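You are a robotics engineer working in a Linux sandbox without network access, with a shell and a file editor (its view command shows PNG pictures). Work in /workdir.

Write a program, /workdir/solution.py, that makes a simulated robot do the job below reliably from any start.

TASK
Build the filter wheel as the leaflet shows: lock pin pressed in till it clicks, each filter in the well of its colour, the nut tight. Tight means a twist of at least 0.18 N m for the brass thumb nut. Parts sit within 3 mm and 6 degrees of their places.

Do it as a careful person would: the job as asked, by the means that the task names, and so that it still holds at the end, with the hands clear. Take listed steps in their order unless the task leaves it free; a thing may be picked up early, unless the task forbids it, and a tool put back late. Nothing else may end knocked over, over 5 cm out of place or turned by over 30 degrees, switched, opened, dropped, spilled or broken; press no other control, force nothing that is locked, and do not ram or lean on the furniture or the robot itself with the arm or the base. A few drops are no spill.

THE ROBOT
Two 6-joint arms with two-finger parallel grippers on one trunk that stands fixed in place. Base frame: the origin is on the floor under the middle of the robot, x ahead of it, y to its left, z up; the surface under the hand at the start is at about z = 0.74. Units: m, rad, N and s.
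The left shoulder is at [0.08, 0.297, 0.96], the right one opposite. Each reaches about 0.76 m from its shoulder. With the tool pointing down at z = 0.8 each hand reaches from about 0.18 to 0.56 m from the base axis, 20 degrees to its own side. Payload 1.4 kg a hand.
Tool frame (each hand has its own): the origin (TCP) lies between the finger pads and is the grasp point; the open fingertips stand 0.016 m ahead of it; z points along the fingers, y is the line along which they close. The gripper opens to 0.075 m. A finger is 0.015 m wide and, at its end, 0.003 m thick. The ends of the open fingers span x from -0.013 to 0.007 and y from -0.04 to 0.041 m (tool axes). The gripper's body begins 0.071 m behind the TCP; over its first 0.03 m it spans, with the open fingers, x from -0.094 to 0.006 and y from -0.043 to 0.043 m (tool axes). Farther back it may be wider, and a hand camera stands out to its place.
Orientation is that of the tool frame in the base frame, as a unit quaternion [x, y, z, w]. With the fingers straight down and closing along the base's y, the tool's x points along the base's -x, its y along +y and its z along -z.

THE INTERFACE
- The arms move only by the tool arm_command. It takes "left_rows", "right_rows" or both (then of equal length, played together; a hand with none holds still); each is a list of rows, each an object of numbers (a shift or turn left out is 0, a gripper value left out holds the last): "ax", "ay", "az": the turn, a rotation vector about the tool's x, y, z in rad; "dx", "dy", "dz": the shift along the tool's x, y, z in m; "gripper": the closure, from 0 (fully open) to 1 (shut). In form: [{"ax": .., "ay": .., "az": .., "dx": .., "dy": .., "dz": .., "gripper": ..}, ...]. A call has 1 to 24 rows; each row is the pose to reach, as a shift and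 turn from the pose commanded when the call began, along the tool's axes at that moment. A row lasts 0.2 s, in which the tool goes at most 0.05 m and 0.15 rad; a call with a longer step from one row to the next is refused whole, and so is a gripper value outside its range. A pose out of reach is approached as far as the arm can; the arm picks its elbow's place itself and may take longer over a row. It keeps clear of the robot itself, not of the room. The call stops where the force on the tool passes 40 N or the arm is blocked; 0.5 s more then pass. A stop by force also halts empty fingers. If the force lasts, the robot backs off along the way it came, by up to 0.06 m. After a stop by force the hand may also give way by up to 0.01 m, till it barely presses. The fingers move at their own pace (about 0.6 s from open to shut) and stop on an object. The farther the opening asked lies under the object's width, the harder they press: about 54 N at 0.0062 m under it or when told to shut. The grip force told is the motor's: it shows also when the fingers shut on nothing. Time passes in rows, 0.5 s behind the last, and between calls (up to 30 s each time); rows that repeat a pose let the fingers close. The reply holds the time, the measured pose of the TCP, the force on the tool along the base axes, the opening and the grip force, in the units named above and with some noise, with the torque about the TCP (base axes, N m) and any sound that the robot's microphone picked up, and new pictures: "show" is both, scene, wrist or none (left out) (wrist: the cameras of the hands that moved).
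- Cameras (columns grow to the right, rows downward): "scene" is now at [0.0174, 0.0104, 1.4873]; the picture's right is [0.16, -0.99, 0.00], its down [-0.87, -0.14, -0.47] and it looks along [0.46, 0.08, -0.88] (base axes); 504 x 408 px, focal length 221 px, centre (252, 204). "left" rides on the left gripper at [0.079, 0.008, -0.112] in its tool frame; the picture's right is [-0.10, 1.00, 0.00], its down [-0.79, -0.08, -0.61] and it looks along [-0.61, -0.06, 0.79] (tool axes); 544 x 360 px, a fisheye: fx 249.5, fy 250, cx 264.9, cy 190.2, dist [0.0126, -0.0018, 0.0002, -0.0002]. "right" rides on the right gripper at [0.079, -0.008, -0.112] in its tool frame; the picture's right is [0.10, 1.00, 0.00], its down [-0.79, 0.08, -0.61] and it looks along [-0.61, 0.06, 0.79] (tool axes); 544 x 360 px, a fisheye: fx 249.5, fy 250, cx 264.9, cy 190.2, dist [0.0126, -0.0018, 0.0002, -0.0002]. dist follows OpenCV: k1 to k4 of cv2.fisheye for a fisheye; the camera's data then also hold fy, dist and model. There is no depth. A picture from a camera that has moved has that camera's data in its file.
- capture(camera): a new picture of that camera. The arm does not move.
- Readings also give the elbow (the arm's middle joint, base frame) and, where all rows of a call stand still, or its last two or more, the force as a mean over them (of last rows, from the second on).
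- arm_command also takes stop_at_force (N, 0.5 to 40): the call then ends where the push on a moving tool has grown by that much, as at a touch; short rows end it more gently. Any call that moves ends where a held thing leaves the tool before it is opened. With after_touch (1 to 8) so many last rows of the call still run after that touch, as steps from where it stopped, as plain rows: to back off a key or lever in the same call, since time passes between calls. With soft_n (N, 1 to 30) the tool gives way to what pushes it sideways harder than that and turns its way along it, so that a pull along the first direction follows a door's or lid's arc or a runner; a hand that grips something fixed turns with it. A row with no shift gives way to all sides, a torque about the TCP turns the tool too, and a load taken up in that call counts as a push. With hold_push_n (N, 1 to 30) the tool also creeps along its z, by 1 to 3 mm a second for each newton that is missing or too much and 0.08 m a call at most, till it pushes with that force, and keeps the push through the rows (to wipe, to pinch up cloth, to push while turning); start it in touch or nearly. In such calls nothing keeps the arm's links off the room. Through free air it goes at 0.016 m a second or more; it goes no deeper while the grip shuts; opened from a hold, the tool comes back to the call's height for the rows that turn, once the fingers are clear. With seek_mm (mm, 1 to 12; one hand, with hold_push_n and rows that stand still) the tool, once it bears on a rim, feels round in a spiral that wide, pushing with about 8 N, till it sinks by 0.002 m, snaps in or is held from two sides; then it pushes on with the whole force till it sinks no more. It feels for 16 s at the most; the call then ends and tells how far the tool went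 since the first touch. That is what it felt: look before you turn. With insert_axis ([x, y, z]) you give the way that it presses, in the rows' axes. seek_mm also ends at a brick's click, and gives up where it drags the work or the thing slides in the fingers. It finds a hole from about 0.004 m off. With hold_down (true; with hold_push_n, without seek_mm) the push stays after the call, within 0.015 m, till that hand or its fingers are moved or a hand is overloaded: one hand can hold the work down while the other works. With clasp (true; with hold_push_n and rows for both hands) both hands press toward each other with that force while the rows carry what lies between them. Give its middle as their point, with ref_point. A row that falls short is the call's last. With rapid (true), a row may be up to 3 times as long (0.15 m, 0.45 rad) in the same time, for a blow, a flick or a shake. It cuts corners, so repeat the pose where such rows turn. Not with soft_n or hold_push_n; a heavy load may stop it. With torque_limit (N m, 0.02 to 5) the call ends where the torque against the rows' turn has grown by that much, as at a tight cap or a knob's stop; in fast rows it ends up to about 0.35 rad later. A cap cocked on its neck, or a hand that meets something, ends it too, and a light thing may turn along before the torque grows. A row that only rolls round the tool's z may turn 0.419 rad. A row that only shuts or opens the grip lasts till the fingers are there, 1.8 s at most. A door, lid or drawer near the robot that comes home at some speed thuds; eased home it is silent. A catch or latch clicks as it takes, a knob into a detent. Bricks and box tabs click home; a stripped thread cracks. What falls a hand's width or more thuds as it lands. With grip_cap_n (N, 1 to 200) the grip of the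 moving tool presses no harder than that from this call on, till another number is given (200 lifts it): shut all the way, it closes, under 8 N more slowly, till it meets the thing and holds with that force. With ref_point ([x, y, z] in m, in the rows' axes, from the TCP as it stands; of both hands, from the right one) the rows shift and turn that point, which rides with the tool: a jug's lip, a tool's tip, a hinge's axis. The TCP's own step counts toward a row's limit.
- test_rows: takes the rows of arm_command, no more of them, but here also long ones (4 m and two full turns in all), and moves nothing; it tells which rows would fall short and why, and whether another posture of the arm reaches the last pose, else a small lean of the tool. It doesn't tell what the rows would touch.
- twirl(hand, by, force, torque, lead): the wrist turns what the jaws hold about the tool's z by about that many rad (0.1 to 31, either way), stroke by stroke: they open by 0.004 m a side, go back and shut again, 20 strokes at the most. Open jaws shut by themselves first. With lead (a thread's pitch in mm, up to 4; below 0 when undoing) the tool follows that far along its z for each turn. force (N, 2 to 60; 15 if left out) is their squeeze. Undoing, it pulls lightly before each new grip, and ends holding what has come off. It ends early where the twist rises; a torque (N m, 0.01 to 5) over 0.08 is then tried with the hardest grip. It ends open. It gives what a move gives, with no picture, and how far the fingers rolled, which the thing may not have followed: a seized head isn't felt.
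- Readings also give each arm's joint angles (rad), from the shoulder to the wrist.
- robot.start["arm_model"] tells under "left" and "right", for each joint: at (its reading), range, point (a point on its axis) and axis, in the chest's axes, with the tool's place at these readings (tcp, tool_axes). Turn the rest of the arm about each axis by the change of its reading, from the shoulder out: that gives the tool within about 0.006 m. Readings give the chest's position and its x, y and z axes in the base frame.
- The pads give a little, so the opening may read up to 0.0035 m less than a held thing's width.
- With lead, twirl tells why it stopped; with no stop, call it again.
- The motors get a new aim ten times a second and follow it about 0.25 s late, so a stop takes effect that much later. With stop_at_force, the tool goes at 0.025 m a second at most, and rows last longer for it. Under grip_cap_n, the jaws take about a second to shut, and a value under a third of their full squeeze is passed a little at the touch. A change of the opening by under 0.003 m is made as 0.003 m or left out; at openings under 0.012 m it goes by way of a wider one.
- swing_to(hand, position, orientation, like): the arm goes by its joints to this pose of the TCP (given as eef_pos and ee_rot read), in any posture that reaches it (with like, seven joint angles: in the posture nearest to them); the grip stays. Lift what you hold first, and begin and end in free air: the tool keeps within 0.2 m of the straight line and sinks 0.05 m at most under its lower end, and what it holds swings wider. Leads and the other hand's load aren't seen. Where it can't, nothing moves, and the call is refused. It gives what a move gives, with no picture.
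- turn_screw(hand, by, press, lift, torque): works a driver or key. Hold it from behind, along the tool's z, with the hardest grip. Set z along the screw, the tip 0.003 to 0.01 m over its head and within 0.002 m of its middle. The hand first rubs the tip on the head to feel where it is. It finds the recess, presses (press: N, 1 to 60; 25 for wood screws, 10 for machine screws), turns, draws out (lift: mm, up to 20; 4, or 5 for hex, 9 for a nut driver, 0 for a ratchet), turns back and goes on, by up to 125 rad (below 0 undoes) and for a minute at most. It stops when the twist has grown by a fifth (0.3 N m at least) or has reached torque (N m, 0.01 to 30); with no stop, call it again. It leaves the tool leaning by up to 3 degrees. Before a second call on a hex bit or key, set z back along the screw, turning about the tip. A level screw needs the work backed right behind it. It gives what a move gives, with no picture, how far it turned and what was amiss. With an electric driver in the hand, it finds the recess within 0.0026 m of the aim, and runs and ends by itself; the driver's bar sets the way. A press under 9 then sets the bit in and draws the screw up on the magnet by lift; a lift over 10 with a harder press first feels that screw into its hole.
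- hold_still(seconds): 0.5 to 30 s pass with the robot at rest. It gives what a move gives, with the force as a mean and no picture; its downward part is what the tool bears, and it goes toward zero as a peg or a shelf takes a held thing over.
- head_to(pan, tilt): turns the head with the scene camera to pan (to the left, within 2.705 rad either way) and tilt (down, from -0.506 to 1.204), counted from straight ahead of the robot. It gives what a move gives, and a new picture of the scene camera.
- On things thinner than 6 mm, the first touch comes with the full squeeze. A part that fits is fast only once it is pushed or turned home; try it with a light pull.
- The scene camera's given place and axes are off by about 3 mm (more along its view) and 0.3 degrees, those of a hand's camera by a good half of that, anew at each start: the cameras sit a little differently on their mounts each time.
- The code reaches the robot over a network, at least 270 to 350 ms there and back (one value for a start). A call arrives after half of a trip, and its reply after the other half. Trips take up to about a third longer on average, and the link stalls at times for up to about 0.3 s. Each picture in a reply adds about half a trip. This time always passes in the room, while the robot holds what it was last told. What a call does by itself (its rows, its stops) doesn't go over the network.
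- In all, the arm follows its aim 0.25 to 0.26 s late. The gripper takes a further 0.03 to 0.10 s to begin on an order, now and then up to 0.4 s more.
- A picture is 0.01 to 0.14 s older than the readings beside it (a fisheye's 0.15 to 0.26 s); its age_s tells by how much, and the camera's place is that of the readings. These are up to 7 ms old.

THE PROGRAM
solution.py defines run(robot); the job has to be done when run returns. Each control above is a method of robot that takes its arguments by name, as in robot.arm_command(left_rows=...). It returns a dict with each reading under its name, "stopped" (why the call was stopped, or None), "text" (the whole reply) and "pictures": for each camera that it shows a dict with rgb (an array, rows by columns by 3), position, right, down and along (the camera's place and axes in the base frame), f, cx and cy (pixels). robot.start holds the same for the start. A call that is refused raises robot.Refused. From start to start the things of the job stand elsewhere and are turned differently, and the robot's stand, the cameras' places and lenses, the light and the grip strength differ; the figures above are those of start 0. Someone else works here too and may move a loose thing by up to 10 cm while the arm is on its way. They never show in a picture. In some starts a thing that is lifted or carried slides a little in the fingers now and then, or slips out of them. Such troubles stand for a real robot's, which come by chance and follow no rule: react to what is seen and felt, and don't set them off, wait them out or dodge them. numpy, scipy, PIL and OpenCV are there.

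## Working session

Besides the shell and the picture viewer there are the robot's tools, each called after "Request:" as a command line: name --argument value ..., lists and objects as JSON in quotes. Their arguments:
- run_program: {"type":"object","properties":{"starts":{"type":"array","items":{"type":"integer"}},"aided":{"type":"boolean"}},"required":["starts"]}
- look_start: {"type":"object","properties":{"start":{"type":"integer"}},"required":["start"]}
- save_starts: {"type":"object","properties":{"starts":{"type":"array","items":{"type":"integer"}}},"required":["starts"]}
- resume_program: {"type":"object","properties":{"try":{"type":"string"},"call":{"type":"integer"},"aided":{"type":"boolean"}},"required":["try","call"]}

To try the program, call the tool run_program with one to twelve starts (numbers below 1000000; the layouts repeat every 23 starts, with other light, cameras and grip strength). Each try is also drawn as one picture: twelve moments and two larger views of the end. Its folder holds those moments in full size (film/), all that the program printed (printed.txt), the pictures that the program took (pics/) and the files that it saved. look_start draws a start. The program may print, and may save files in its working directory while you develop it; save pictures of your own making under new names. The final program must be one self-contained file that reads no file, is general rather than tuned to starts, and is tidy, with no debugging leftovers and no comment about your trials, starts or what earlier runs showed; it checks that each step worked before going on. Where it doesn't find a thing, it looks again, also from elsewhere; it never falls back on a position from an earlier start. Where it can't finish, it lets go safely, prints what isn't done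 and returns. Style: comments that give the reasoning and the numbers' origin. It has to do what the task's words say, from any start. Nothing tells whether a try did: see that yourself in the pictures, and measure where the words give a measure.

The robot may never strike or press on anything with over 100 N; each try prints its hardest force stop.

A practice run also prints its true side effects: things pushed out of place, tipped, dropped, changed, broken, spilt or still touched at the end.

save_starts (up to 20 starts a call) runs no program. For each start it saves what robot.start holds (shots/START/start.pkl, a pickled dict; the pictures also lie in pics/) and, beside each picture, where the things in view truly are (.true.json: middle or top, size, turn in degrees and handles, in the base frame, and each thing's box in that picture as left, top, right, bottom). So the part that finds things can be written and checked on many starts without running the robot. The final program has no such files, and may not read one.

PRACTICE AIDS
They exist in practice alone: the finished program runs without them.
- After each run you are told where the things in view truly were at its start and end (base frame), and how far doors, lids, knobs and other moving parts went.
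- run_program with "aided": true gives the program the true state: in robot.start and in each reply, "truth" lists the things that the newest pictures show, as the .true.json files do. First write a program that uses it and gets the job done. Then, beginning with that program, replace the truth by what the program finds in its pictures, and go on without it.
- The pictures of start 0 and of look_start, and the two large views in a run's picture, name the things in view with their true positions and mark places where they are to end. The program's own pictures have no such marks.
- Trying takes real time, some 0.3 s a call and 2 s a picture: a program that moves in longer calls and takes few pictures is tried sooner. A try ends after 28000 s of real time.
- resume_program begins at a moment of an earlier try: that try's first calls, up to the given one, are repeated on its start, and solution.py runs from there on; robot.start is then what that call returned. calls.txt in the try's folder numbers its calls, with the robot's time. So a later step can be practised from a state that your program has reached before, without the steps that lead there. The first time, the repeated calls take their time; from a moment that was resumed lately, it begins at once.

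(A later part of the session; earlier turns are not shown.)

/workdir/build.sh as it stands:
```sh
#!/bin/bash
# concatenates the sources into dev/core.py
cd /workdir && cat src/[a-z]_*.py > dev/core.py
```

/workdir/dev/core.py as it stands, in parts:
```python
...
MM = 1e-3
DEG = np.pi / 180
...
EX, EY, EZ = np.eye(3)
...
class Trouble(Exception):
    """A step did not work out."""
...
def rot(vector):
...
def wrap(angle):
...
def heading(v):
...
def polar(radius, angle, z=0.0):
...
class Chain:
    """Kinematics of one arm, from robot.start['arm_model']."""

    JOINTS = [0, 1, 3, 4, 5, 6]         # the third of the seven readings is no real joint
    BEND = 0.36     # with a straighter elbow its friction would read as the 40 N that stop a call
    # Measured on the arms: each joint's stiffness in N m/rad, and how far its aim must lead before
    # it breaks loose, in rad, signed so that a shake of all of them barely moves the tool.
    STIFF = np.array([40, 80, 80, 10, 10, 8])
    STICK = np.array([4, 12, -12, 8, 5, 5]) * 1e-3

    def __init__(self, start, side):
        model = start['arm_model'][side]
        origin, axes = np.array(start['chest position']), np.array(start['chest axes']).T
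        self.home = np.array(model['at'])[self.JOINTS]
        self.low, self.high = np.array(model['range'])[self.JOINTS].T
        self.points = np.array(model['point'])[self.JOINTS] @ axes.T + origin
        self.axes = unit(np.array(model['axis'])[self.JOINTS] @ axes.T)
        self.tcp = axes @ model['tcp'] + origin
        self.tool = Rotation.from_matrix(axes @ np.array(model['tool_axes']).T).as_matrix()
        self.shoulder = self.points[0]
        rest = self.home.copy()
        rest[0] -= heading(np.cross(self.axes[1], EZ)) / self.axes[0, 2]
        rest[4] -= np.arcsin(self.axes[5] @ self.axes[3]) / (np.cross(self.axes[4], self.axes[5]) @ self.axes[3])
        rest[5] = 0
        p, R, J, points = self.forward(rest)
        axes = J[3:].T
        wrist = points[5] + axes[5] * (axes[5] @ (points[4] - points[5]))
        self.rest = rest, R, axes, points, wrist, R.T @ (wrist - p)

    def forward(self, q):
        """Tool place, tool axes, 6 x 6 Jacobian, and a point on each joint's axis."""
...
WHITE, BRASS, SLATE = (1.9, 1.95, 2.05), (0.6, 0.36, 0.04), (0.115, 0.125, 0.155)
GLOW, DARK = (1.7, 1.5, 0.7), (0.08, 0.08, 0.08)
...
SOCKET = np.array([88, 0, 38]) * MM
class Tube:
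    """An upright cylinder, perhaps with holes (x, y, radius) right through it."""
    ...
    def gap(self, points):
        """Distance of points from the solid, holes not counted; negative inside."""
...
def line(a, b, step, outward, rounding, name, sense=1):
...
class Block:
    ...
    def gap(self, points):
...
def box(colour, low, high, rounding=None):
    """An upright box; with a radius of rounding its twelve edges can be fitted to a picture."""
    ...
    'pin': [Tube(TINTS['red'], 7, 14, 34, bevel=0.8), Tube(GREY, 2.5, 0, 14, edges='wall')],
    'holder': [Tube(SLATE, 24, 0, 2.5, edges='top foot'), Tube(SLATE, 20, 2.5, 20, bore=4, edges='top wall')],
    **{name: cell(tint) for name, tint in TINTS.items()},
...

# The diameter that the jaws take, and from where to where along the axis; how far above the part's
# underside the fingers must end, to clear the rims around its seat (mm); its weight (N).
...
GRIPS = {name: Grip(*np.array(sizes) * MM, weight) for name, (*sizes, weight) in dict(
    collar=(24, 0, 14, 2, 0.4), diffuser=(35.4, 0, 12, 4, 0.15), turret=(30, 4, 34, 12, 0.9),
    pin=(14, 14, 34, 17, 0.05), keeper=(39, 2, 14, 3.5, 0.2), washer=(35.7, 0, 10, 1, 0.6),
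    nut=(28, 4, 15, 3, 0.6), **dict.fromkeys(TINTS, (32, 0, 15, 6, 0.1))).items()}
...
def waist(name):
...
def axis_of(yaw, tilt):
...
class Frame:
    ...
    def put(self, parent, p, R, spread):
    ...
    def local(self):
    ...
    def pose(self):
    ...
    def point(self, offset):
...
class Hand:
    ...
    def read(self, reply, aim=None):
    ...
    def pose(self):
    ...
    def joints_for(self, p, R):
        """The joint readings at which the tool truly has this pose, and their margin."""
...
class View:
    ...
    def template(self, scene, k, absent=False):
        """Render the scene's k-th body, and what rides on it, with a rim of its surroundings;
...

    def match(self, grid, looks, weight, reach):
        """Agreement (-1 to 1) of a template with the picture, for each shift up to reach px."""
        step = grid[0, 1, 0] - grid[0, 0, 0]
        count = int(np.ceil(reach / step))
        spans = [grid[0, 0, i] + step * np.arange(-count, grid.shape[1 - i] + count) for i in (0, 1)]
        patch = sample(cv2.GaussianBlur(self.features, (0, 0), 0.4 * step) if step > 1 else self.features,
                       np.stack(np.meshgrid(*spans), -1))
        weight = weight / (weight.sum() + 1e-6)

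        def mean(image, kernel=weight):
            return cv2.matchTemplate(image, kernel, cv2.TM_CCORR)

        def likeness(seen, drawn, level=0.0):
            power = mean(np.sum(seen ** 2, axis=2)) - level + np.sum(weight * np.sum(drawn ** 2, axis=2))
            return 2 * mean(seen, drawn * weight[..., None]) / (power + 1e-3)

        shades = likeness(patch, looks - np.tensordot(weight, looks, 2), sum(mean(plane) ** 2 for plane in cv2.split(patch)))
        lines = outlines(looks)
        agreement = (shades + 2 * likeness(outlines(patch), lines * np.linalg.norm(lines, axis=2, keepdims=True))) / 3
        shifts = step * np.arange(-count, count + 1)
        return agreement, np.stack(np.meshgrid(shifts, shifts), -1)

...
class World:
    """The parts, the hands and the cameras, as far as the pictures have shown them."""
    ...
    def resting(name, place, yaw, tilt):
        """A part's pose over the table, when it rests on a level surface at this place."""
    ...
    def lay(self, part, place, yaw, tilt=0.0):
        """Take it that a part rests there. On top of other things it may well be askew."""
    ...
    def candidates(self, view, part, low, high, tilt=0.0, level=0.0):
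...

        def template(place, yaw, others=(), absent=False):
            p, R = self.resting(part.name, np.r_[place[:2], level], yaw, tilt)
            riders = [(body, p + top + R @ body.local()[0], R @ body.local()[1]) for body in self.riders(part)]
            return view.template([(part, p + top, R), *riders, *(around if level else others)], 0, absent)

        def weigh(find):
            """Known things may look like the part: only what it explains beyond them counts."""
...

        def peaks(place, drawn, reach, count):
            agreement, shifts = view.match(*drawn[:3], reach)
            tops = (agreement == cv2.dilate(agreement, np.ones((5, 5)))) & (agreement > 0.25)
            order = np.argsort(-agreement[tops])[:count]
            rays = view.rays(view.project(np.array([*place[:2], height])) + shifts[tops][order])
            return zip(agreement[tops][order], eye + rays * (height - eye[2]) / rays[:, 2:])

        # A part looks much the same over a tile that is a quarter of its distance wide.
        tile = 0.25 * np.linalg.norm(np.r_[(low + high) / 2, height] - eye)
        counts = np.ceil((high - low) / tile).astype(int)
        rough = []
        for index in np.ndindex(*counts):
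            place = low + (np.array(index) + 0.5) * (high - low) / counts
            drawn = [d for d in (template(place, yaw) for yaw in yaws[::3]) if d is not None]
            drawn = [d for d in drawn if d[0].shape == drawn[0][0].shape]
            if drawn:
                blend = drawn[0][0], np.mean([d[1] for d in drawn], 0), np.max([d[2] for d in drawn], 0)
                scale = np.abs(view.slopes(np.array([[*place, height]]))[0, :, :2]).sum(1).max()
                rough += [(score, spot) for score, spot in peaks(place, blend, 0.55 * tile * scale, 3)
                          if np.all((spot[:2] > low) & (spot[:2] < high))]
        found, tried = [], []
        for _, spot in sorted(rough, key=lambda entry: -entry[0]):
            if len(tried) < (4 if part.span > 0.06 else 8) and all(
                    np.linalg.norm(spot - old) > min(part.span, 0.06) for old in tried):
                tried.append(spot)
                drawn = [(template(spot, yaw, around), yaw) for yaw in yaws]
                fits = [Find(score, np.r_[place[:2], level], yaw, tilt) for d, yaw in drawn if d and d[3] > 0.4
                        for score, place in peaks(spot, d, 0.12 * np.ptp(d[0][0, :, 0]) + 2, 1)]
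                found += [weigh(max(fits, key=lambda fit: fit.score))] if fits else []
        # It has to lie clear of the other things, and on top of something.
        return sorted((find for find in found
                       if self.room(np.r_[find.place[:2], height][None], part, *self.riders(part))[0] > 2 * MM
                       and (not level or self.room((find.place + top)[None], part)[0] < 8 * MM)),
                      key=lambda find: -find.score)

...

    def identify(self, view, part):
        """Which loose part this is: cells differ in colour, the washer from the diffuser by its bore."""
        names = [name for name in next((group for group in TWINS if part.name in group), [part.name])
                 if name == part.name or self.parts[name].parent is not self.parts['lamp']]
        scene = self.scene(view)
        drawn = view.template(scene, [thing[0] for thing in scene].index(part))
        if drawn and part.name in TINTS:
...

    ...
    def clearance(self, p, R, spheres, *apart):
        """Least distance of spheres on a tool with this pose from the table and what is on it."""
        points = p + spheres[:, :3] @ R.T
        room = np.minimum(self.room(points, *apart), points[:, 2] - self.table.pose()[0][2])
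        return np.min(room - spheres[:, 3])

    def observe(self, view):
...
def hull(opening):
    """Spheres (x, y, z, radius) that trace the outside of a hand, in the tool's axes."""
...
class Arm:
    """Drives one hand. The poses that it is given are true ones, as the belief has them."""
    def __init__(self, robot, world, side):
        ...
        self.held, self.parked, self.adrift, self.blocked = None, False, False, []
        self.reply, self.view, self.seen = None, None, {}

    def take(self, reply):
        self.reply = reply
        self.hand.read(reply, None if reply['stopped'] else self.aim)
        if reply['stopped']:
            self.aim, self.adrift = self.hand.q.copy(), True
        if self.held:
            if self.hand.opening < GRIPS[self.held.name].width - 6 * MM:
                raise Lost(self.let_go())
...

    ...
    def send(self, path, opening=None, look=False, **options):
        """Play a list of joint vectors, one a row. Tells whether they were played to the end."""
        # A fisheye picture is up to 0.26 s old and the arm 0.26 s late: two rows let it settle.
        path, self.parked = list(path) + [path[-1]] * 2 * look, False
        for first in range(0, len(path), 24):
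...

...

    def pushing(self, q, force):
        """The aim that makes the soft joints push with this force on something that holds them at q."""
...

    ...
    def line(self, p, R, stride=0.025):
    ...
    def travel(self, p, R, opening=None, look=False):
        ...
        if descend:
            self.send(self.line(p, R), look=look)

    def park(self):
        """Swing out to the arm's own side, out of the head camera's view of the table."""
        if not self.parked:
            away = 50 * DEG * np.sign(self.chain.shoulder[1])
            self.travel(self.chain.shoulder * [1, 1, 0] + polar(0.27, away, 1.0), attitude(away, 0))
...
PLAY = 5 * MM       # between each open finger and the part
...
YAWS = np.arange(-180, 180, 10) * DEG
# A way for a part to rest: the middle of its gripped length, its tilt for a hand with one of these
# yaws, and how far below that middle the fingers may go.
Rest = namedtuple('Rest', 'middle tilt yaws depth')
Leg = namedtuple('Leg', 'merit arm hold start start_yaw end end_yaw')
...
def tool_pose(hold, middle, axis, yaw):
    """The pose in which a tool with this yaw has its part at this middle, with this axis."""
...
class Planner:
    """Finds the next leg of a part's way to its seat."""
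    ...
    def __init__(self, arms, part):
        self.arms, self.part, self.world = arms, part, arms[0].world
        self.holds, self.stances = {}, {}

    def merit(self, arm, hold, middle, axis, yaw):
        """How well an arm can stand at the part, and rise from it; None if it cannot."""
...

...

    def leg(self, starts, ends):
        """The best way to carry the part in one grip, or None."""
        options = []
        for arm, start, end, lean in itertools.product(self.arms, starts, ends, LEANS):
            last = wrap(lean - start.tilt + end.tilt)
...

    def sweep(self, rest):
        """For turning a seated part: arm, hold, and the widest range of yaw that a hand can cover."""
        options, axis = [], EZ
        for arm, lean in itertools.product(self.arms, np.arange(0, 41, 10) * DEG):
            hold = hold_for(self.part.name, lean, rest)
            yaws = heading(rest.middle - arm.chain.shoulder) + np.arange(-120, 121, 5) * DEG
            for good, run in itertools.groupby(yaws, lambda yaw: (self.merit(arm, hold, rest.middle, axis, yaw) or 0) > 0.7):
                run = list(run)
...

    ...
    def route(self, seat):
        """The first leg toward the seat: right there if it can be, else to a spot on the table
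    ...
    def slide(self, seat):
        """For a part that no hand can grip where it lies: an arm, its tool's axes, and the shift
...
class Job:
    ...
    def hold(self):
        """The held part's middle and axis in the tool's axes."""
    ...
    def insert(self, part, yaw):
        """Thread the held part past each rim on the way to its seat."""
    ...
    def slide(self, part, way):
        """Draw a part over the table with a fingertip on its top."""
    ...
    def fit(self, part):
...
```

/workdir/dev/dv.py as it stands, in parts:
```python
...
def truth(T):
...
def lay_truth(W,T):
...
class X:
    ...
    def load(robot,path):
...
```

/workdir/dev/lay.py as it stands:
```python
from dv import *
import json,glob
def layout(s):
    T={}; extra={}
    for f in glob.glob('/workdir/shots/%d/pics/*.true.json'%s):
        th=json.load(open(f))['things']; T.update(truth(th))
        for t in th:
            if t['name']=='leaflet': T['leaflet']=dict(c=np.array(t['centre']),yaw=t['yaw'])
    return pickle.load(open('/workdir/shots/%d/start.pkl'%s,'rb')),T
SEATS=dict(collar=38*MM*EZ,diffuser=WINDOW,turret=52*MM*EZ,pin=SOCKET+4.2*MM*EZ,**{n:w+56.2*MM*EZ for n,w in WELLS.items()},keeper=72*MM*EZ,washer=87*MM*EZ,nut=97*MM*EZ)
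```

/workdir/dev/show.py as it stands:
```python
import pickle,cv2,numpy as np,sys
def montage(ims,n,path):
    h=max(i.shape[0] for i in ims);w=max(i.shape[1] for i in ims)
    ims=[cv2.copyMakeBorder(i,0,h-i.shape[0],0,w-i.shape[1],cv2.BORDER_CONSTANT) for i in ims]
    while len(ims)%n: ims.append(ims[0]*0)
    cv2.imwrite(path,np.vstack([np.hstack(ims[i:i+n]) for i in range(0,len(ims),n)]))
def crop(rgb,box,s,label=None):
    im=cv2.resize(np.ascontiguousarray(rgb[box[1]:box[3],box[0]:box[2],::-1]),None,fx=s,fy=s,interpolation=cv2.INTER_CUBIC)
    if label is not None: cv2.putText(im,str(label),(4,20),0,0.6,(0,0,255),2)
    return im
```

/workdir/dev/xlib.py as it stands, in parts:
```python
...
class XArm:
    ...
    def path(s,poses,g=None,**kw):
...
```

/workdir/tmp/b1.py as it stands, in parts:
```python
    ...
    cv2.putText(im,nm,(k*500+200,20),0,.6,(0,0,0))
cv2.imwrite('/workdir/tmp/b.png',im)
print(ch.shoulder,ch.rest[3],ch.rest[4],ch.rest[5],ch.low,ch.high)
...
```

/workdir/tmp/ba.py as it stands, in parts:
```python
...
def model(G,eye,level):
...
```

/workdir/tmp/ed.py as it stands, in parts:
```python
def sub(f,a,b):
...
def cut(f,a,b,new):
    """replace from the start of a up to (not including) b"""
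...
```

```bash
cd /workdir && cat tmp/ed.py; cat tmp/t3p.py; python - <<'EOF'
import sys; sys.path.insert(0,'/workdir/tmp')
from ed import *
sub('a_geom',"""        self.low, self.high = np.array(model['range'])[self.JOINTS].T
""","""        self.low, self.high = np.array(model['range'])[self.JOINTS].T
        self.high[2] = self.FOLD
""")
sub('a_geom',"""    # Measured on the arms: each""","""    FOLD = 2.75     # with a sharper elbow the hand may meet the upper arm
    # Measured on the arms: each""")
sub('b_shapes',"""# The diameter that the jaws take""","""# Where test_rows says that a hand meets the robot's body, with 20 mm to spare.
TRUNK = box(DARK, (-300, -500, 0), (175, 500, 865))

# The diameter that the jaws take""")
sub('b_shapes',"Tube(SLATE, 20, 2.5, 20, bore=4, edges='top wall')]","Tube(SLATE, 20, 2.5, 20, bore=3.6, edges='top wall bore')]")
sub('c_vision','''        """Least distance of spheres on a tool with this pose from the table and what is on it."""
        points = p + spheres[:, :3] @ R.T
        room = np.minimum(self.room(points, *apart), points[:, 2] - self.table.pose()[0][2])
        return np.min(room - spheres[:, 3])
''','''        """Least distance of spheres on a tool with this pose from the robot, the table and the things."""
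        points = p + spheres[:, :3] @ R.T
        room = [self.room(points, *apart), TRUNK.gap(points), points[:, 2] - self.table.pose()[0][2]]
        return np.min(room - spheres[:, 3])
''')
EOF
```

```text
def sub(f,a,b):
    f='/workdir/src/'+f; s=open(f).read(); assert s.count(a)==1,(f,s.count(a),a); open(f,'w').write(s.replace(a,b))
def cut(f,a,b,new):
    """replace from the start of a up to (not including) b"""
    f='/workdir/src/'+f; s=open(f).read(); assert s.count(a)==1,(f,s.count(a),a); i=s.index(a); j=s.index(b,i+1) if b else len(s); open(f,'w').write(s[:i]+new+s[j:])
import sys; sys.path.insert(0,'/workdir/dev')
from lay import *
for s in map(int,sys.argv[1:]):
    st,T=layout(s); W=World(st); arms=[Arm(None,W,k) for k in('left','right')]
    lay_truth(W,{k:v for k,v in T.items() if k!='leaflet'})
    edge=min(v['c'][0] for v in T.values())-.01; W.lay(W.parts["floor"],np.array([edge,0,0]),0)
    out=[]; t0=time.time()
    for n,seat in list(SEATS.items())[:4]:
        part=W.parts[n]; lamp=W.parts['lamp']
        if n not in T: out.append(n+':?'); continue
        txt=''
        for k in range(4):
            goal=Rest(lamp.point(seat+waist(n)),0,YAWS,waist(n)[2]-GRIPS[n].clear)
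            leg=Planner(arms,part).route(goal)
            if leg is None:
                txt+='NONE(%.3f)'%min(np.linalg.norm((part.pose()[0]-a.chain.shoulder)[:2]) for a in arms); t1=time.time(); sl=Planner(arms,part).slide(goal)
                if sl is None: break
                txt+='[slide %s z%s y%s by %s %.0fs]'%(sl[0].side,sl[1][:,2],sl[1][:,1],sl[2],time.time()-t1); part.p=part.p+sl[2]; continue
            ln=lambda r,y: np.arcsin(tool_pose(leg.hold,r.middle,axis_of(y,r.tilt),y)[1][:,2]@polar(1,y))/DEG
            txt+='%s%.0f%s(%.1f)'%(leg.arm.side[0],ln(leg.start,leg.start_yaw),'' if leg.start.tilt==leg.end.tilt else '/%.0f'%ln(leg.end,leg.end_yaw),leg.merit)
            if leg.end is goal: break
            txt+='>'; A=axis_of(leg.end_yaw,leg.end.tilt); R=rot(leg.end_yaw*EZ)@rot(-leg.end.tilt*EY); part.put(None,leg.end.middle-R@waist(n),R,np.zeros(6))
        part.put(lamp,seat,np.eye(3),np.zeros(6)); out.append(n[:3]+':'+txt)
    print(s,'%.0fs'%(time.time()-t0),'pin tilt',T.get('pin',{}).get('tilt'),' '.join(out),flush=True)Traceback (most recent call last):
  File "<stdin>", line 3, in <module>
  File "/workdir/tmp/ed.py", line 2, in sub
    f='/workdir/src/'+f; s=open(f).read(); assert s.count(a)==1,(f,s.count(a),a); open(f,'w').write(s.replace(a,b))
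                           ~~~~^^^
FileNotFoundError: [Errno 2] No such file or directory: '/workdir/src/a_geom'
```

```bash
cd /workdir && sed -i "s#f='/workdir/src/'+f;#f='/workdir/src/'+f.replace('.py','')+'.py';#" tmp/ed.py && python - <<'EOF'
import sys; sys.path.insert(0,'/workdir/tmp')
from ed import *
sub('a_geom',"""        self.low, self.high = np.array(model['range'])[self.JOINTS].T
""","""        self.low, self.high = np.array(model['range'])[self.JOINTS].T
        self.high[2] = self.FOLD
""")
sub('a_geom',"""    # Measured on the arms: each""","""    FOLD = 2.75     # with a sharper elbow the hand may meet the upper arm
    # Measured on the arms: each""")
sub('b_shapes',"""# The diameter that the jaws take""","""# Where test_rows says that a hand meets the robot's body, with 20 mm to spare.
TRUNK = box(DARK, (-300, -500, 0), (175, 500, 865))

# The diameter that the jaws take""")
sub('b_shapes',"Tube(SLATE, 20, 2.5, 20, bore=4, edges='top wall')]","Tube(SLATE, 20, 2.5, 20, bore=3.6, edges='top wall bore')]")
sub('c_vision','''        """Least distance of spheres on a tool with this pose from the table and what is on it."""
        points = p + spheres[:, :3] @ R.T
        room = np.minimum(self.room(points, *apart), points[:, 2] - self.table.pose()[0][2])
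        return np.min(room - spheres[:, 3])
''','''        """Least distance of spheres on a tool with this pose from the robot, the table and the things."""
        points = p + spheres[:, :3] @ R.T
        room = [self.room(points, *apart), TRUNK.gap(points), points[:, 2] - self.table.pose()[0][2]]
        return np.min(room - spheres[:, 3])
''')
sub('c_vision','''    def match(self, grid, looks, weight, reach):''','''    def evidence(self, scene, k):
        """Other things may look like the k-th body: only what it explains beyond them counts."""
        drawn = [self.template(scene, k, absent) for absent in (False, True)]
        present, absent = (self.match(*d[:3], 2)[0].max() if d else 0 for d in drawn)
        return present - max(absent, 0) ** 2

    def match(self, grid, looks, weight, reach):''')
cut('c_vision','        def template(place, yaw, others=(), absent=False):','        def peaks(','''        def staged(place, yaw, others=()):
            p, R = self.resting(part.name, np.r_[place[:2], level], yaw, tilt)
            riders = [(body, p + top + R @ body.local()[0], R @ body.local()[1]) for body in self.riders(part)]
            return [(part, p + top, R), *riders, *(around if level else others)]

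''')
sub('c_vision',"(template(place, yaw) for yaw in yaws[::3])","(view.template(staged(place, yaw), 0) for yaw in yaws[::3])")
sub('c_vision',"drawn = [(template(spot, yaw, around), yaw) for yaw in yaws]","drawn = [(view.template(staged(spot, yaw, around), 0), yaw) for yaw in yaws]")
sub('c_vision',"""                found += [weigh(max(fits, key=lambda fit: fit.score))] if fits else []
""","""                if fits:
                    best = max(fits, key=lambda fit: fit.score)
                    found.append(best._replace(score=view.evidence(staged(best.place, best.yaw, around), 0)))
""")
sub('c_vision','''    def identify(self, view, part):''','''    def shows(self, view, part):
        """How strongly (up to 1) a picture shows the part where it is believed to be."""
        scene = self.scene(view)
        return view.evidence(scene, [thing[0] for thing in scene].index(part))

    def identify(self, view, part):''')

# arm
sub('d_arm',"self.reply, self.view, self.seen = None, None, {}","self.reply, self.told, self.view, self.seen = None, '', None, {}")
sub('d_arm','''    def take(self, reply):
        self.reply = reply
        self.hand.read(reply, None if reply['stopped'] else self.aim)
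        if reply['stopped']:
            self.aim, self.adrift = self.hand.q.copy(), True
''','''    def take(self, reply):
        self.reply, self.told = reply, self.told + reply['text']
        self.hand.read(reply, None if reply['stopped'] else self.aim)
        self.adrift |= bool(reply['stopped']) or 'out of reach' in reply['text']
        if reply['stopped']:
            self.aim = self.hand.q.copy()
''')
sub('d_arm',"path, self.parked = list(path) + [path[-1]] * 2 * look, False","path, self.parked, self.told = list(path) + [path[-1]] * 2 * look, False, ''")
sub('d_arm','''    def pushing(self, q, force):''','''    def lag(self):
        return np.linalg.norm(self.chain.forward(self.aim)[0] - self.chain.forward(self.hand.q)[0])

    def pushing(self, q, force):''')
sub('d_arm','''            self.send(self.line(p, R), look=look)

    def park''','''            self.send(self.line(p, R), look=look)
        if self.lag() > 25 * MM:        # friction accounts for up to 12 mm
            self.adrift = True
            raise Trouble('the hand falls short of its goal')

    def park''')

# planner
sub('e_plan','''# yaws, and how far below that middle the fingers may go.
Rest = namedtuple('Rest', 'middle tilt yaws depth')''','''# yaws, how far below that middle the fingers may go, and how hard it may have to be pushed there.
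Rest = namedtuple('Rest', 'middle tilt yaws depth push', defaults=[0])''')
cut('e_plan','    def merit(self, arm, hold, middle, axis, yaw):','    def leg(self','''    def merit(self, arm, hold, rest, yaw):
        """How well an arm can stand at the part, push on it and rise from it; 0 if it cannot."""
        chain, spheres = arm.chain, self.spheres
        p, R = tool_pose(hold, rest.middle, axis_of(yaw, rest.tilt), yaw)
        q, margin = arm.hand.joints_for(p, R)
        if margin < 0.02 or any(np.linalg.norm(p - place) < 8 * MM and np.linalg.norm(R - axes) < 0.1
                                for place, axes in arm.blocked):
            return 0
        margin = min(margin, arm.hand.joints_for(p + 0.04 * EZ, R)[1])
        room = self.world.clearance(p, R, spheres, self.part)
        if rest.push:
            aim = arm.pushing(q, -rest.push * EZ)
            place, axes = chain.forward(aim)[:2]
            margin = min(margin, *(aim - chain.low), *(chain.high - aim))
            room = min(room, *(TRUNK.gap(place + spheres[:, :3] @ axes.T) - spheres[:, 3] + 15 * MM))
        if margin < 0.02 or room <= 0:
            return 0
        off = abs(wrap(yaw - heading(rest.middle - chain.shoulder)))
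        return max(0.6 * np.sqrt(min(margin / 0.4, 1)) + np.sqrt(min(room / (7 * MM), 1)) - 0.1 * off, 0.01)

    def stance(self, arm, hold, rest):
        """(merit, yaw) of the best way to stand at a rest, or None."""
        key = arm.side, *hold[0], *hold[1], *rest.middle, rest.tilt, *rest.yaws
        if key not in self.stances:
            self.stances[key] = max((self.merit(arm, hold, rest, yaw), yaw) for yaw in rest.yaws)
        return self.stances[key] if self.stances[key][0] else None

''')
sub('e_plan',"        self.holds, self.stances = {}, {}\n","        self.spheres, self.holds, self.stances = hull(GRIPS[part.name].width + 2 * PLAY), {}, {}\n")
sub('e_plan',"        options, axis = [], EZ\n","        options = []\n")
sub('e_plan',"lambda yaw: (self.merit(arm, hold, rest.middle, axis, yaw) or 0) > 0.7):","lambda yaw: self.merit(arm, hold, rest, yaw) > 0.7):")
EOF
./build.sh; cat > tmp/t4.py <<'EOF'
import sys; sys.path.insert(0,'/workdir/dev')
from lay import *
for s in map(int,sys.argv[1:]):
    st,T=layout(s); W=World(st); arms=[Arm(None,W,k) for k in('left','right')]
    lay_truth(W,{k:v for k,v in T.items() if k!='leaflet'})
    edge=min(v['c'][0] for v in T.values())-.01; W.lay(W.parts["floor"],np.array([edge,0,0]),0)
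    out=[]; t0=time.time(); lamp=W.parts['lamp']
    if 'pin' not in T or 'holder' not in T: print(s,'?',[n for n in('pin','holder') if n not in T]); continue
    for n in ('collar','diffuser','turret'): W.parts[n].put(lamp,SEATS[n][0],np.eye(3),np.zeros(6))
    n='pin'; part=W.parts[n]
    for base,seat,push in ((W.parts['holder'],6*MM*EZ,0),(lamp,SEATS[n][0],35)):
        txt=''
        for k in range(4):
            goal=Rest(base.point(seat+waist(n)),0,YAWS,waist(n)[2]-GRIPS[n].clear,push)
            leg=Planner(arms,part).route(goal)
            if leg is None:
                txt+='NONE'; sl=Planner(arms,part).slide(goal)
                if sl is None: break
                txt+='[slide %s]'%(sl[2]); part.p=part.p+sl[2]; continue
            ln=lambda r,y: np.arcsin(tool_pose(leg.hold,r.middle,axis_of(y,r.tilt),y)[1][:,2]@polar(1,y))/DEG
            txt+='%s%.0f%s(%.1f)'%(leg.arm.side[0],ln(leg.start,leg.start_yaw),'' if leg.start.tilt==leg.end.tilt else '/%.0f'%ln(leg.end,leg.end_yaw),leg.merit)
            if leg.end is goal: break
            txt+='>'; R=rot(leg.end_yaw*EZ)@rot(-leg.end.tilt*EY); part.put(None,leg.end.middle-R@waist(n),R,np.zeros(6))
        part.put(base,seat,np.eye(3),np.zeros(6)); out.append(txt)
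    print(s,'%.0fs'%(time.time()-t0),'holder',T['holder']['c'][:2].round(3)*1e3,'pin',T['pin']['c'][:2]*1e3,T['pin']['yaw'],'socket',(lamp.point(SOCKET)[:2]*1e3).round(0),' | '.join(out),flush=True)
EOF
export OMP_NUM_THREADS=1; (timeout 550 python tmp/t4.py $(seq 0 11) > tmp/o1.txt 2>&1 &) ; timeout 550 python tmp/t4.py $(seq 12 22) > tmp/o2.txt 2>&1; sleep 20; cat tmp/o1.txt tmp/o2.txt
```

```text
0 2s holder [375. 475.] pin [332. 202.] -86.0 socket [460.  52.] l44/-46(1.3) | l30(2.3)
1 7s holder [325. 525.] pin [287. 434.] 34.0 socket [431. 127.] l0(2.1)>l44/-46(1.4) | l20(2.5)
2 2s holder [375. 475.] pin [339. 266.] -160.0 socket [385. 133.] l-34/56(1.2) | l0(2.8)
3 ? ['holder']
4 2s holder [425. 375.] pin [403. 447.] 4.0 socket [530. -46.] l44/-46(1.3) | l56(1.8)
5 10s holder [375. 425.] pin [364. 481.] 163.0 socket [357. 112.] l-0(1.5)>l44/-46(1.4) | l0(2.7)
6 8s holder [425. 425.] pin [408. 324.] 136.0 socket [515.  14.] l-0(2.0)>l-37/53(1.4) | l47(2.0)
7 9s holder [375. 525.] pin [299. 403.] -120.0 socket [314. 242.] l-34/56(1.2) | l0(2.9)
8 8s holder [365. 467.] pin [363. 427.] -130.0 socket [460.  52.] NONE[slide [-0.04 -0.    0.  ]]l-0(1.5)>l44/-46(1.4) | l30(2.3)
9 7s holder [325. 475.] pin [297. 584.] -158.0 socket [340. 172.] l-12(1.4)>l44/-46(1.4) | l0(2.9)
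10 1s holder [425. 375.] pin [553. 426.] -55.0 socket [520. -45.] l44/-46(1.3) | l53(1.8)
11 7s holder [375. 325.] pin [313. 303.] 43.0 socket [495.  72.] l0(2.1)>l44/-46(1.4) | l10(2.7)
12 2s holder [425. 475.] pin [390. 234.] 66.0 socket [624. 169.] l-37/53(1.3) | l40(2.2)
13 2s holder [375. 525.] pin [355. 615.] 112.0 socket [347. 241.] l44/-46(1.3) | l0(2.9)
14 6s holder [425. 325.] pin [446. 434.] -130.0 socket [510. -98.] l-0(1.5)>l44/-46(1.4) | l56(1.7)
15 10s holder [425. 325.] pin [424. 235.] -145.0 socket [510. -66.] l-12(1.4)>l44/-46(1.4) | l56(1.8)
16 2s holder [425. 425.] pin [450. 552.] 111.0 socket [471.  25.] l44/-46(1.3) | l40(2.1)
17 8s holder [375. 475.] pin [410. 276.] -155.0 socket [460.  52.] l-12(1.4)>l44/-46(1.4) | l30(2.3)
18 2s holder [375. 525.] pin [497. 334.] 7.0 socket [455. 258.] l44/-46(1.5) | l0(2.9)
19 10s holder [375. 475.] pin [365. 418.] -12.0 socket [507.  68.] l0(2.1)>l44/-46(1.5) | l40(2.1)
20 2s holder [375. 475.] pin [554. 265.] -26.0 socket [485.  32.] l44/-46(1.4) | l40(2.1)
21 7s holder [425. 475.] pin [398. 390.] 166.0 socket [394. 147.] l-0(2.0)>l-37/53(1.4) | l0(2.7)
22 ? ['holder']
```

```bash
cd /workdir && cat > tmp/p5.py <<'EOF'
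import sys; sys.path.insert(0,'/workdir/dev')
from dv import *
for run,a,b in (('030_start9',104,114),('030_start1',105,112),('030_start1',139,149),('030_start2',79,91)):
    start,rec=pickle.load(open('/workdir/runs/%s/rec.pkl'%run,'rb')); print(run)
    for n,name,kw,r in rec:
        if a<=n<=b:
            T=truth(r.get('truth') or []); rows=kw.get('left_rows',[]); m=max((np.linalg.norm([x['dx'],x['dy'],x['dz']]) for x in rows),default=0)
            print('  ',n,len(rows),'max shift %.0f'%(m*1e3),'tcp',np.array(r['left_eef_pos'])*1e3,'F',r['left_ft_force'],(T['pin']['c']*1e3,T['pin']['tilt'],T['pin']['z']) if 'pin' in T else '', 'snap' if 'snap' in r['text'] else '')
EOF
python tmp/p5.py
```

```text
030_start9
   104 15 max shift 14 tcp [334.3 181.5 836.6] F [-0.6, -0.4, -0.9] (array([339., 173., 821.]), 3, [0.803, 0.838]) 
   105 21 max shift 23 tcp [335.4 181.5 824.3] F [-0.9, 0.8, 4.7] (array([341., 172., 809.]), 2, [0.792, 0.827]) 
   106 18 max shift 47 tcp [335.7 182.1 820.1] F [0.6, -3.6, -2.8] (array([341., 172., 805.]), 3, [0.787, 0.822]) 
   107 22 max shift 70 tcp [335.7 182.2 819. ] F [0.8, -2.1, -1.8] (array([341., 172., 804.]), 2, [0.786, 0.821]) 
   108 22 max shift 91 tcp [335.9 182.5 818.6] F [1.9, -3.3, -3.0] (array([341., 172., 803.]), 2, [0.786, 0.821]) 
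   109 24 max shift 111 tcp [335.5 182.1 818.4] F [2.3, -0.2, 0.9] (array([341., 172., 803.]), 2, [0.785, 0.82]) 
   110 2 max shift 0 tcp [335.5 182.1 818.4] F [1.6, -2.5, -0.4] (array([341., 172., 803.]), 2, [0.785, 0.82]) 
   111 24 max shift 132 tcp [335.5 182.4 813.7] F [4.9, -5.2, -5.9] (array([341., 172., 798.]), 3, [0.781, 0.816]) snap
   112 4 max shift 8 tcp [335.7 182.3 814.1] F [5.4, -6.6, -9.0] (array([341., 172., 798.]), 3, [0.781, 0.816]) 
   113 4 max shift 7 tcp [335.9 181.9 813.9] F [0.2, -0.8, 0.5] (array([341., 172., 798.]), 3, [0.781, 0.816]) 
   114 6 max shift 40 tcp [326.3 192.8 830.2] F [5.0, -2.7, -16.7] (array([330., 185., 813.]), 8, [0.794, 0.831]) 
030_start1
   105 15 max shift 16 tcp [419.2 127.9 843.7] F [-0.9, -0.7, -0.2] (array([428., 128., 821.]), 1, [0.803, 0.838]) 
   106 23 max shift 33 tcp [419.5 128.1 830.6] F [-0.5, -0.9, 2.5] (array([430., 127., 809.]), 3, [0.791, 0.826]) 
   107 22 max shift 90 tcp [419.6 127.2 826.8] F [1.8, -1.1, -0.3] (array([430., 127., 805.]), 3, [0.787, 0.822]) 
   108 24 max shift 129 tcp [419.8 127.7 825.8] F [3.9, -2.4, -3.6] (array([430., 127., 803.]), 3, [0.786, 0.821]) 
   109 2 max shift 0 tcp [419.7 127.6 825.7] F [4.4, -1.9, -3.0] (array([430., 127., 803.]), 3, [0.786, 0.821]) 
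   110 24 max shift 166 tcp [419.2 126.  824.6] F [-6.2, 4.3, 9.9] (array([430., 127., 803.]), 3, [0.785, 0.821]) 
   111 4 max shift 0 tcp [419.3 126.1 824.9] F [-4.7, 2.7, 6.0] (array([430., 127., 803.]), 3, [0.785, 0.821]) 
   112 6 max shift 41 tcp [411.8 129.8 850.1] F [-0.2, 0.2, -0.8] (array([421., 131., 827.]), 1, [0.81, 0.844]) 
030_start1
   139 23 max shift 32 tcp [420.1 125.7 831.3] F [-2.3, 1.4, 4.4] (array([429., 127., 809.]), 4, [0.791, 0.826]) 
   140 22 max shift 91 tcp [420.7 126.7 831.2] F [-1.3, 1.3, 4.4] (array([429., 127., 809.]), 4, [0.791, 0.826]) 
   141 23 max shift 24 tcp [422.5 126.5 829.1] F [-0.6, 0.1, 3.5] (array([431., 126., 806.]), 3, [0.789, 0.824]) 
   142 22 max shift 90 tcp [422.4 126.1 827. ] F [2.2, -1.0, -0.5] (array([431., 126., 804.]), 3, [0.787, 0.822]) 
   143 24 max shift 129 tcp [422.4 126.3 826.2] F [1.4, -0.6, -0.4] (array([431., 126., 803.]), 3, [0.786, 0.821]) 
   144 2 max shift 0 tcp [422.4 126.3 826.2] F [1.2, -1.4, 0.1] (array([431., 126., 803.]), 3, [0.786, 0.821]) 
   145 24 max shift 166 tcp [422.4 126.2 825.5] F [2.0, -1.1, 1.2] (array([431., 126., 803.]), 3, [0.785, 0.821]) 
   146 4 max shift 11 tcp [422.4 125.7 825.9] F [1.7, -0.5, -0.3] (array([431., 126., 803.]), 3, [0.785, 0.821]) 
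   147 24 max shift 202 tcp [421.6 124.8 825.5] F [-7.4, 5.0, 9.9] (array([431., 127., 803.]), 2, [0.785, 0.821]) 
   148 4 max shift 0 tcp [421.7 125.  825.8] F [-3.3, 1.2, 5.2] (array([431., 126., 803.]), 3, [0.785, 0.821]) 
   149 6 max shift 41 tcp [414.7 127.8 852.4] F [0.5, -0.3, -1.6] (array([422., 130., 828.]), 6, [0.81, 0.846]) 
030_start2
   79 15 max shift 14 tcp [377.  130.9 837. ] F [0.0, 0.0, -1.4] (array([385., 133., 819.]), 3, [0.802, 0.837]) 
   80 22 max shift 29 tcp [376.1 130.9 824.9] F [-0.9, 0.1, 3.3] (array([385., 133., 809.]), 1, [0.791, 0.826]) 
   81 20 max shift 70 tcp [373.1 130.9 818. ] F [2.9, -1.7, 7.7] (array([385., 133., 804.]), 1, [0.787, 0.822]) 
   82 24 max shift 105 tcp [372.1 130.7 817.3] F [3.5, -1.1, 7.1] (array([384., 133., 804.]), 0, [0.787, 0.822]) 
   83 2 max shift 0 tcp [372.1 130.7 817.3] F [3.4, -1.7, 8.6] (array([384., 133., 804.]), 0, [0.787, 0.822]) 
   84 24 max shift 135 tcp [372.  130.7 817.3] F [2.9, 0.1, 8.8] (array([384., 133., 804.]), 0, [0.787, 0.822]) 
   85 4 max shift 9 tcp [372.4 130.8 817.5] F [1.2, 0.2, 7.9] (array([384., 133., 804.]), 0, [0.787, 0.821]) 
   86 24 max shift 164 tcp [372.4 131.3 816.9] F [3.1, -1.1, 7.9] (array([384., 133., 804.]), 1, [0.787, 0.822]) 
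   87 6 max shift 37 tcp [374.  130.2 819.1] F [2.6, -1.0, 3.4] (array([384., 133., 804.]), 0, [0.787, 0.821]) 
   88 24 max shift 191 tcp [371.9 130.5 816.9] F [0.7, -0.9, 8.2] (array([384., 133., 804.]), 1, [0.787, 0.821]) 
   89 6 max shift 44 tcp [373.8 130.4 819.3] F [2.0, -0.4, 3.0] (array([384., 133., 804.]), 0, [0.787, 0.821]) 
   90 4 max shift 11 tcp [374.9 131.  819.7] F [1.7, -0.1, -0.3] (array([384., 133., 804.]), 0, [0.787, 0.821]) 
   91 6 max shift 41 tcp [362.8 140.3 842.1] F [0.5, -0.1, -1.3] (array([371., 143., 825.]), 2, [0.807, 0.842]) 
```

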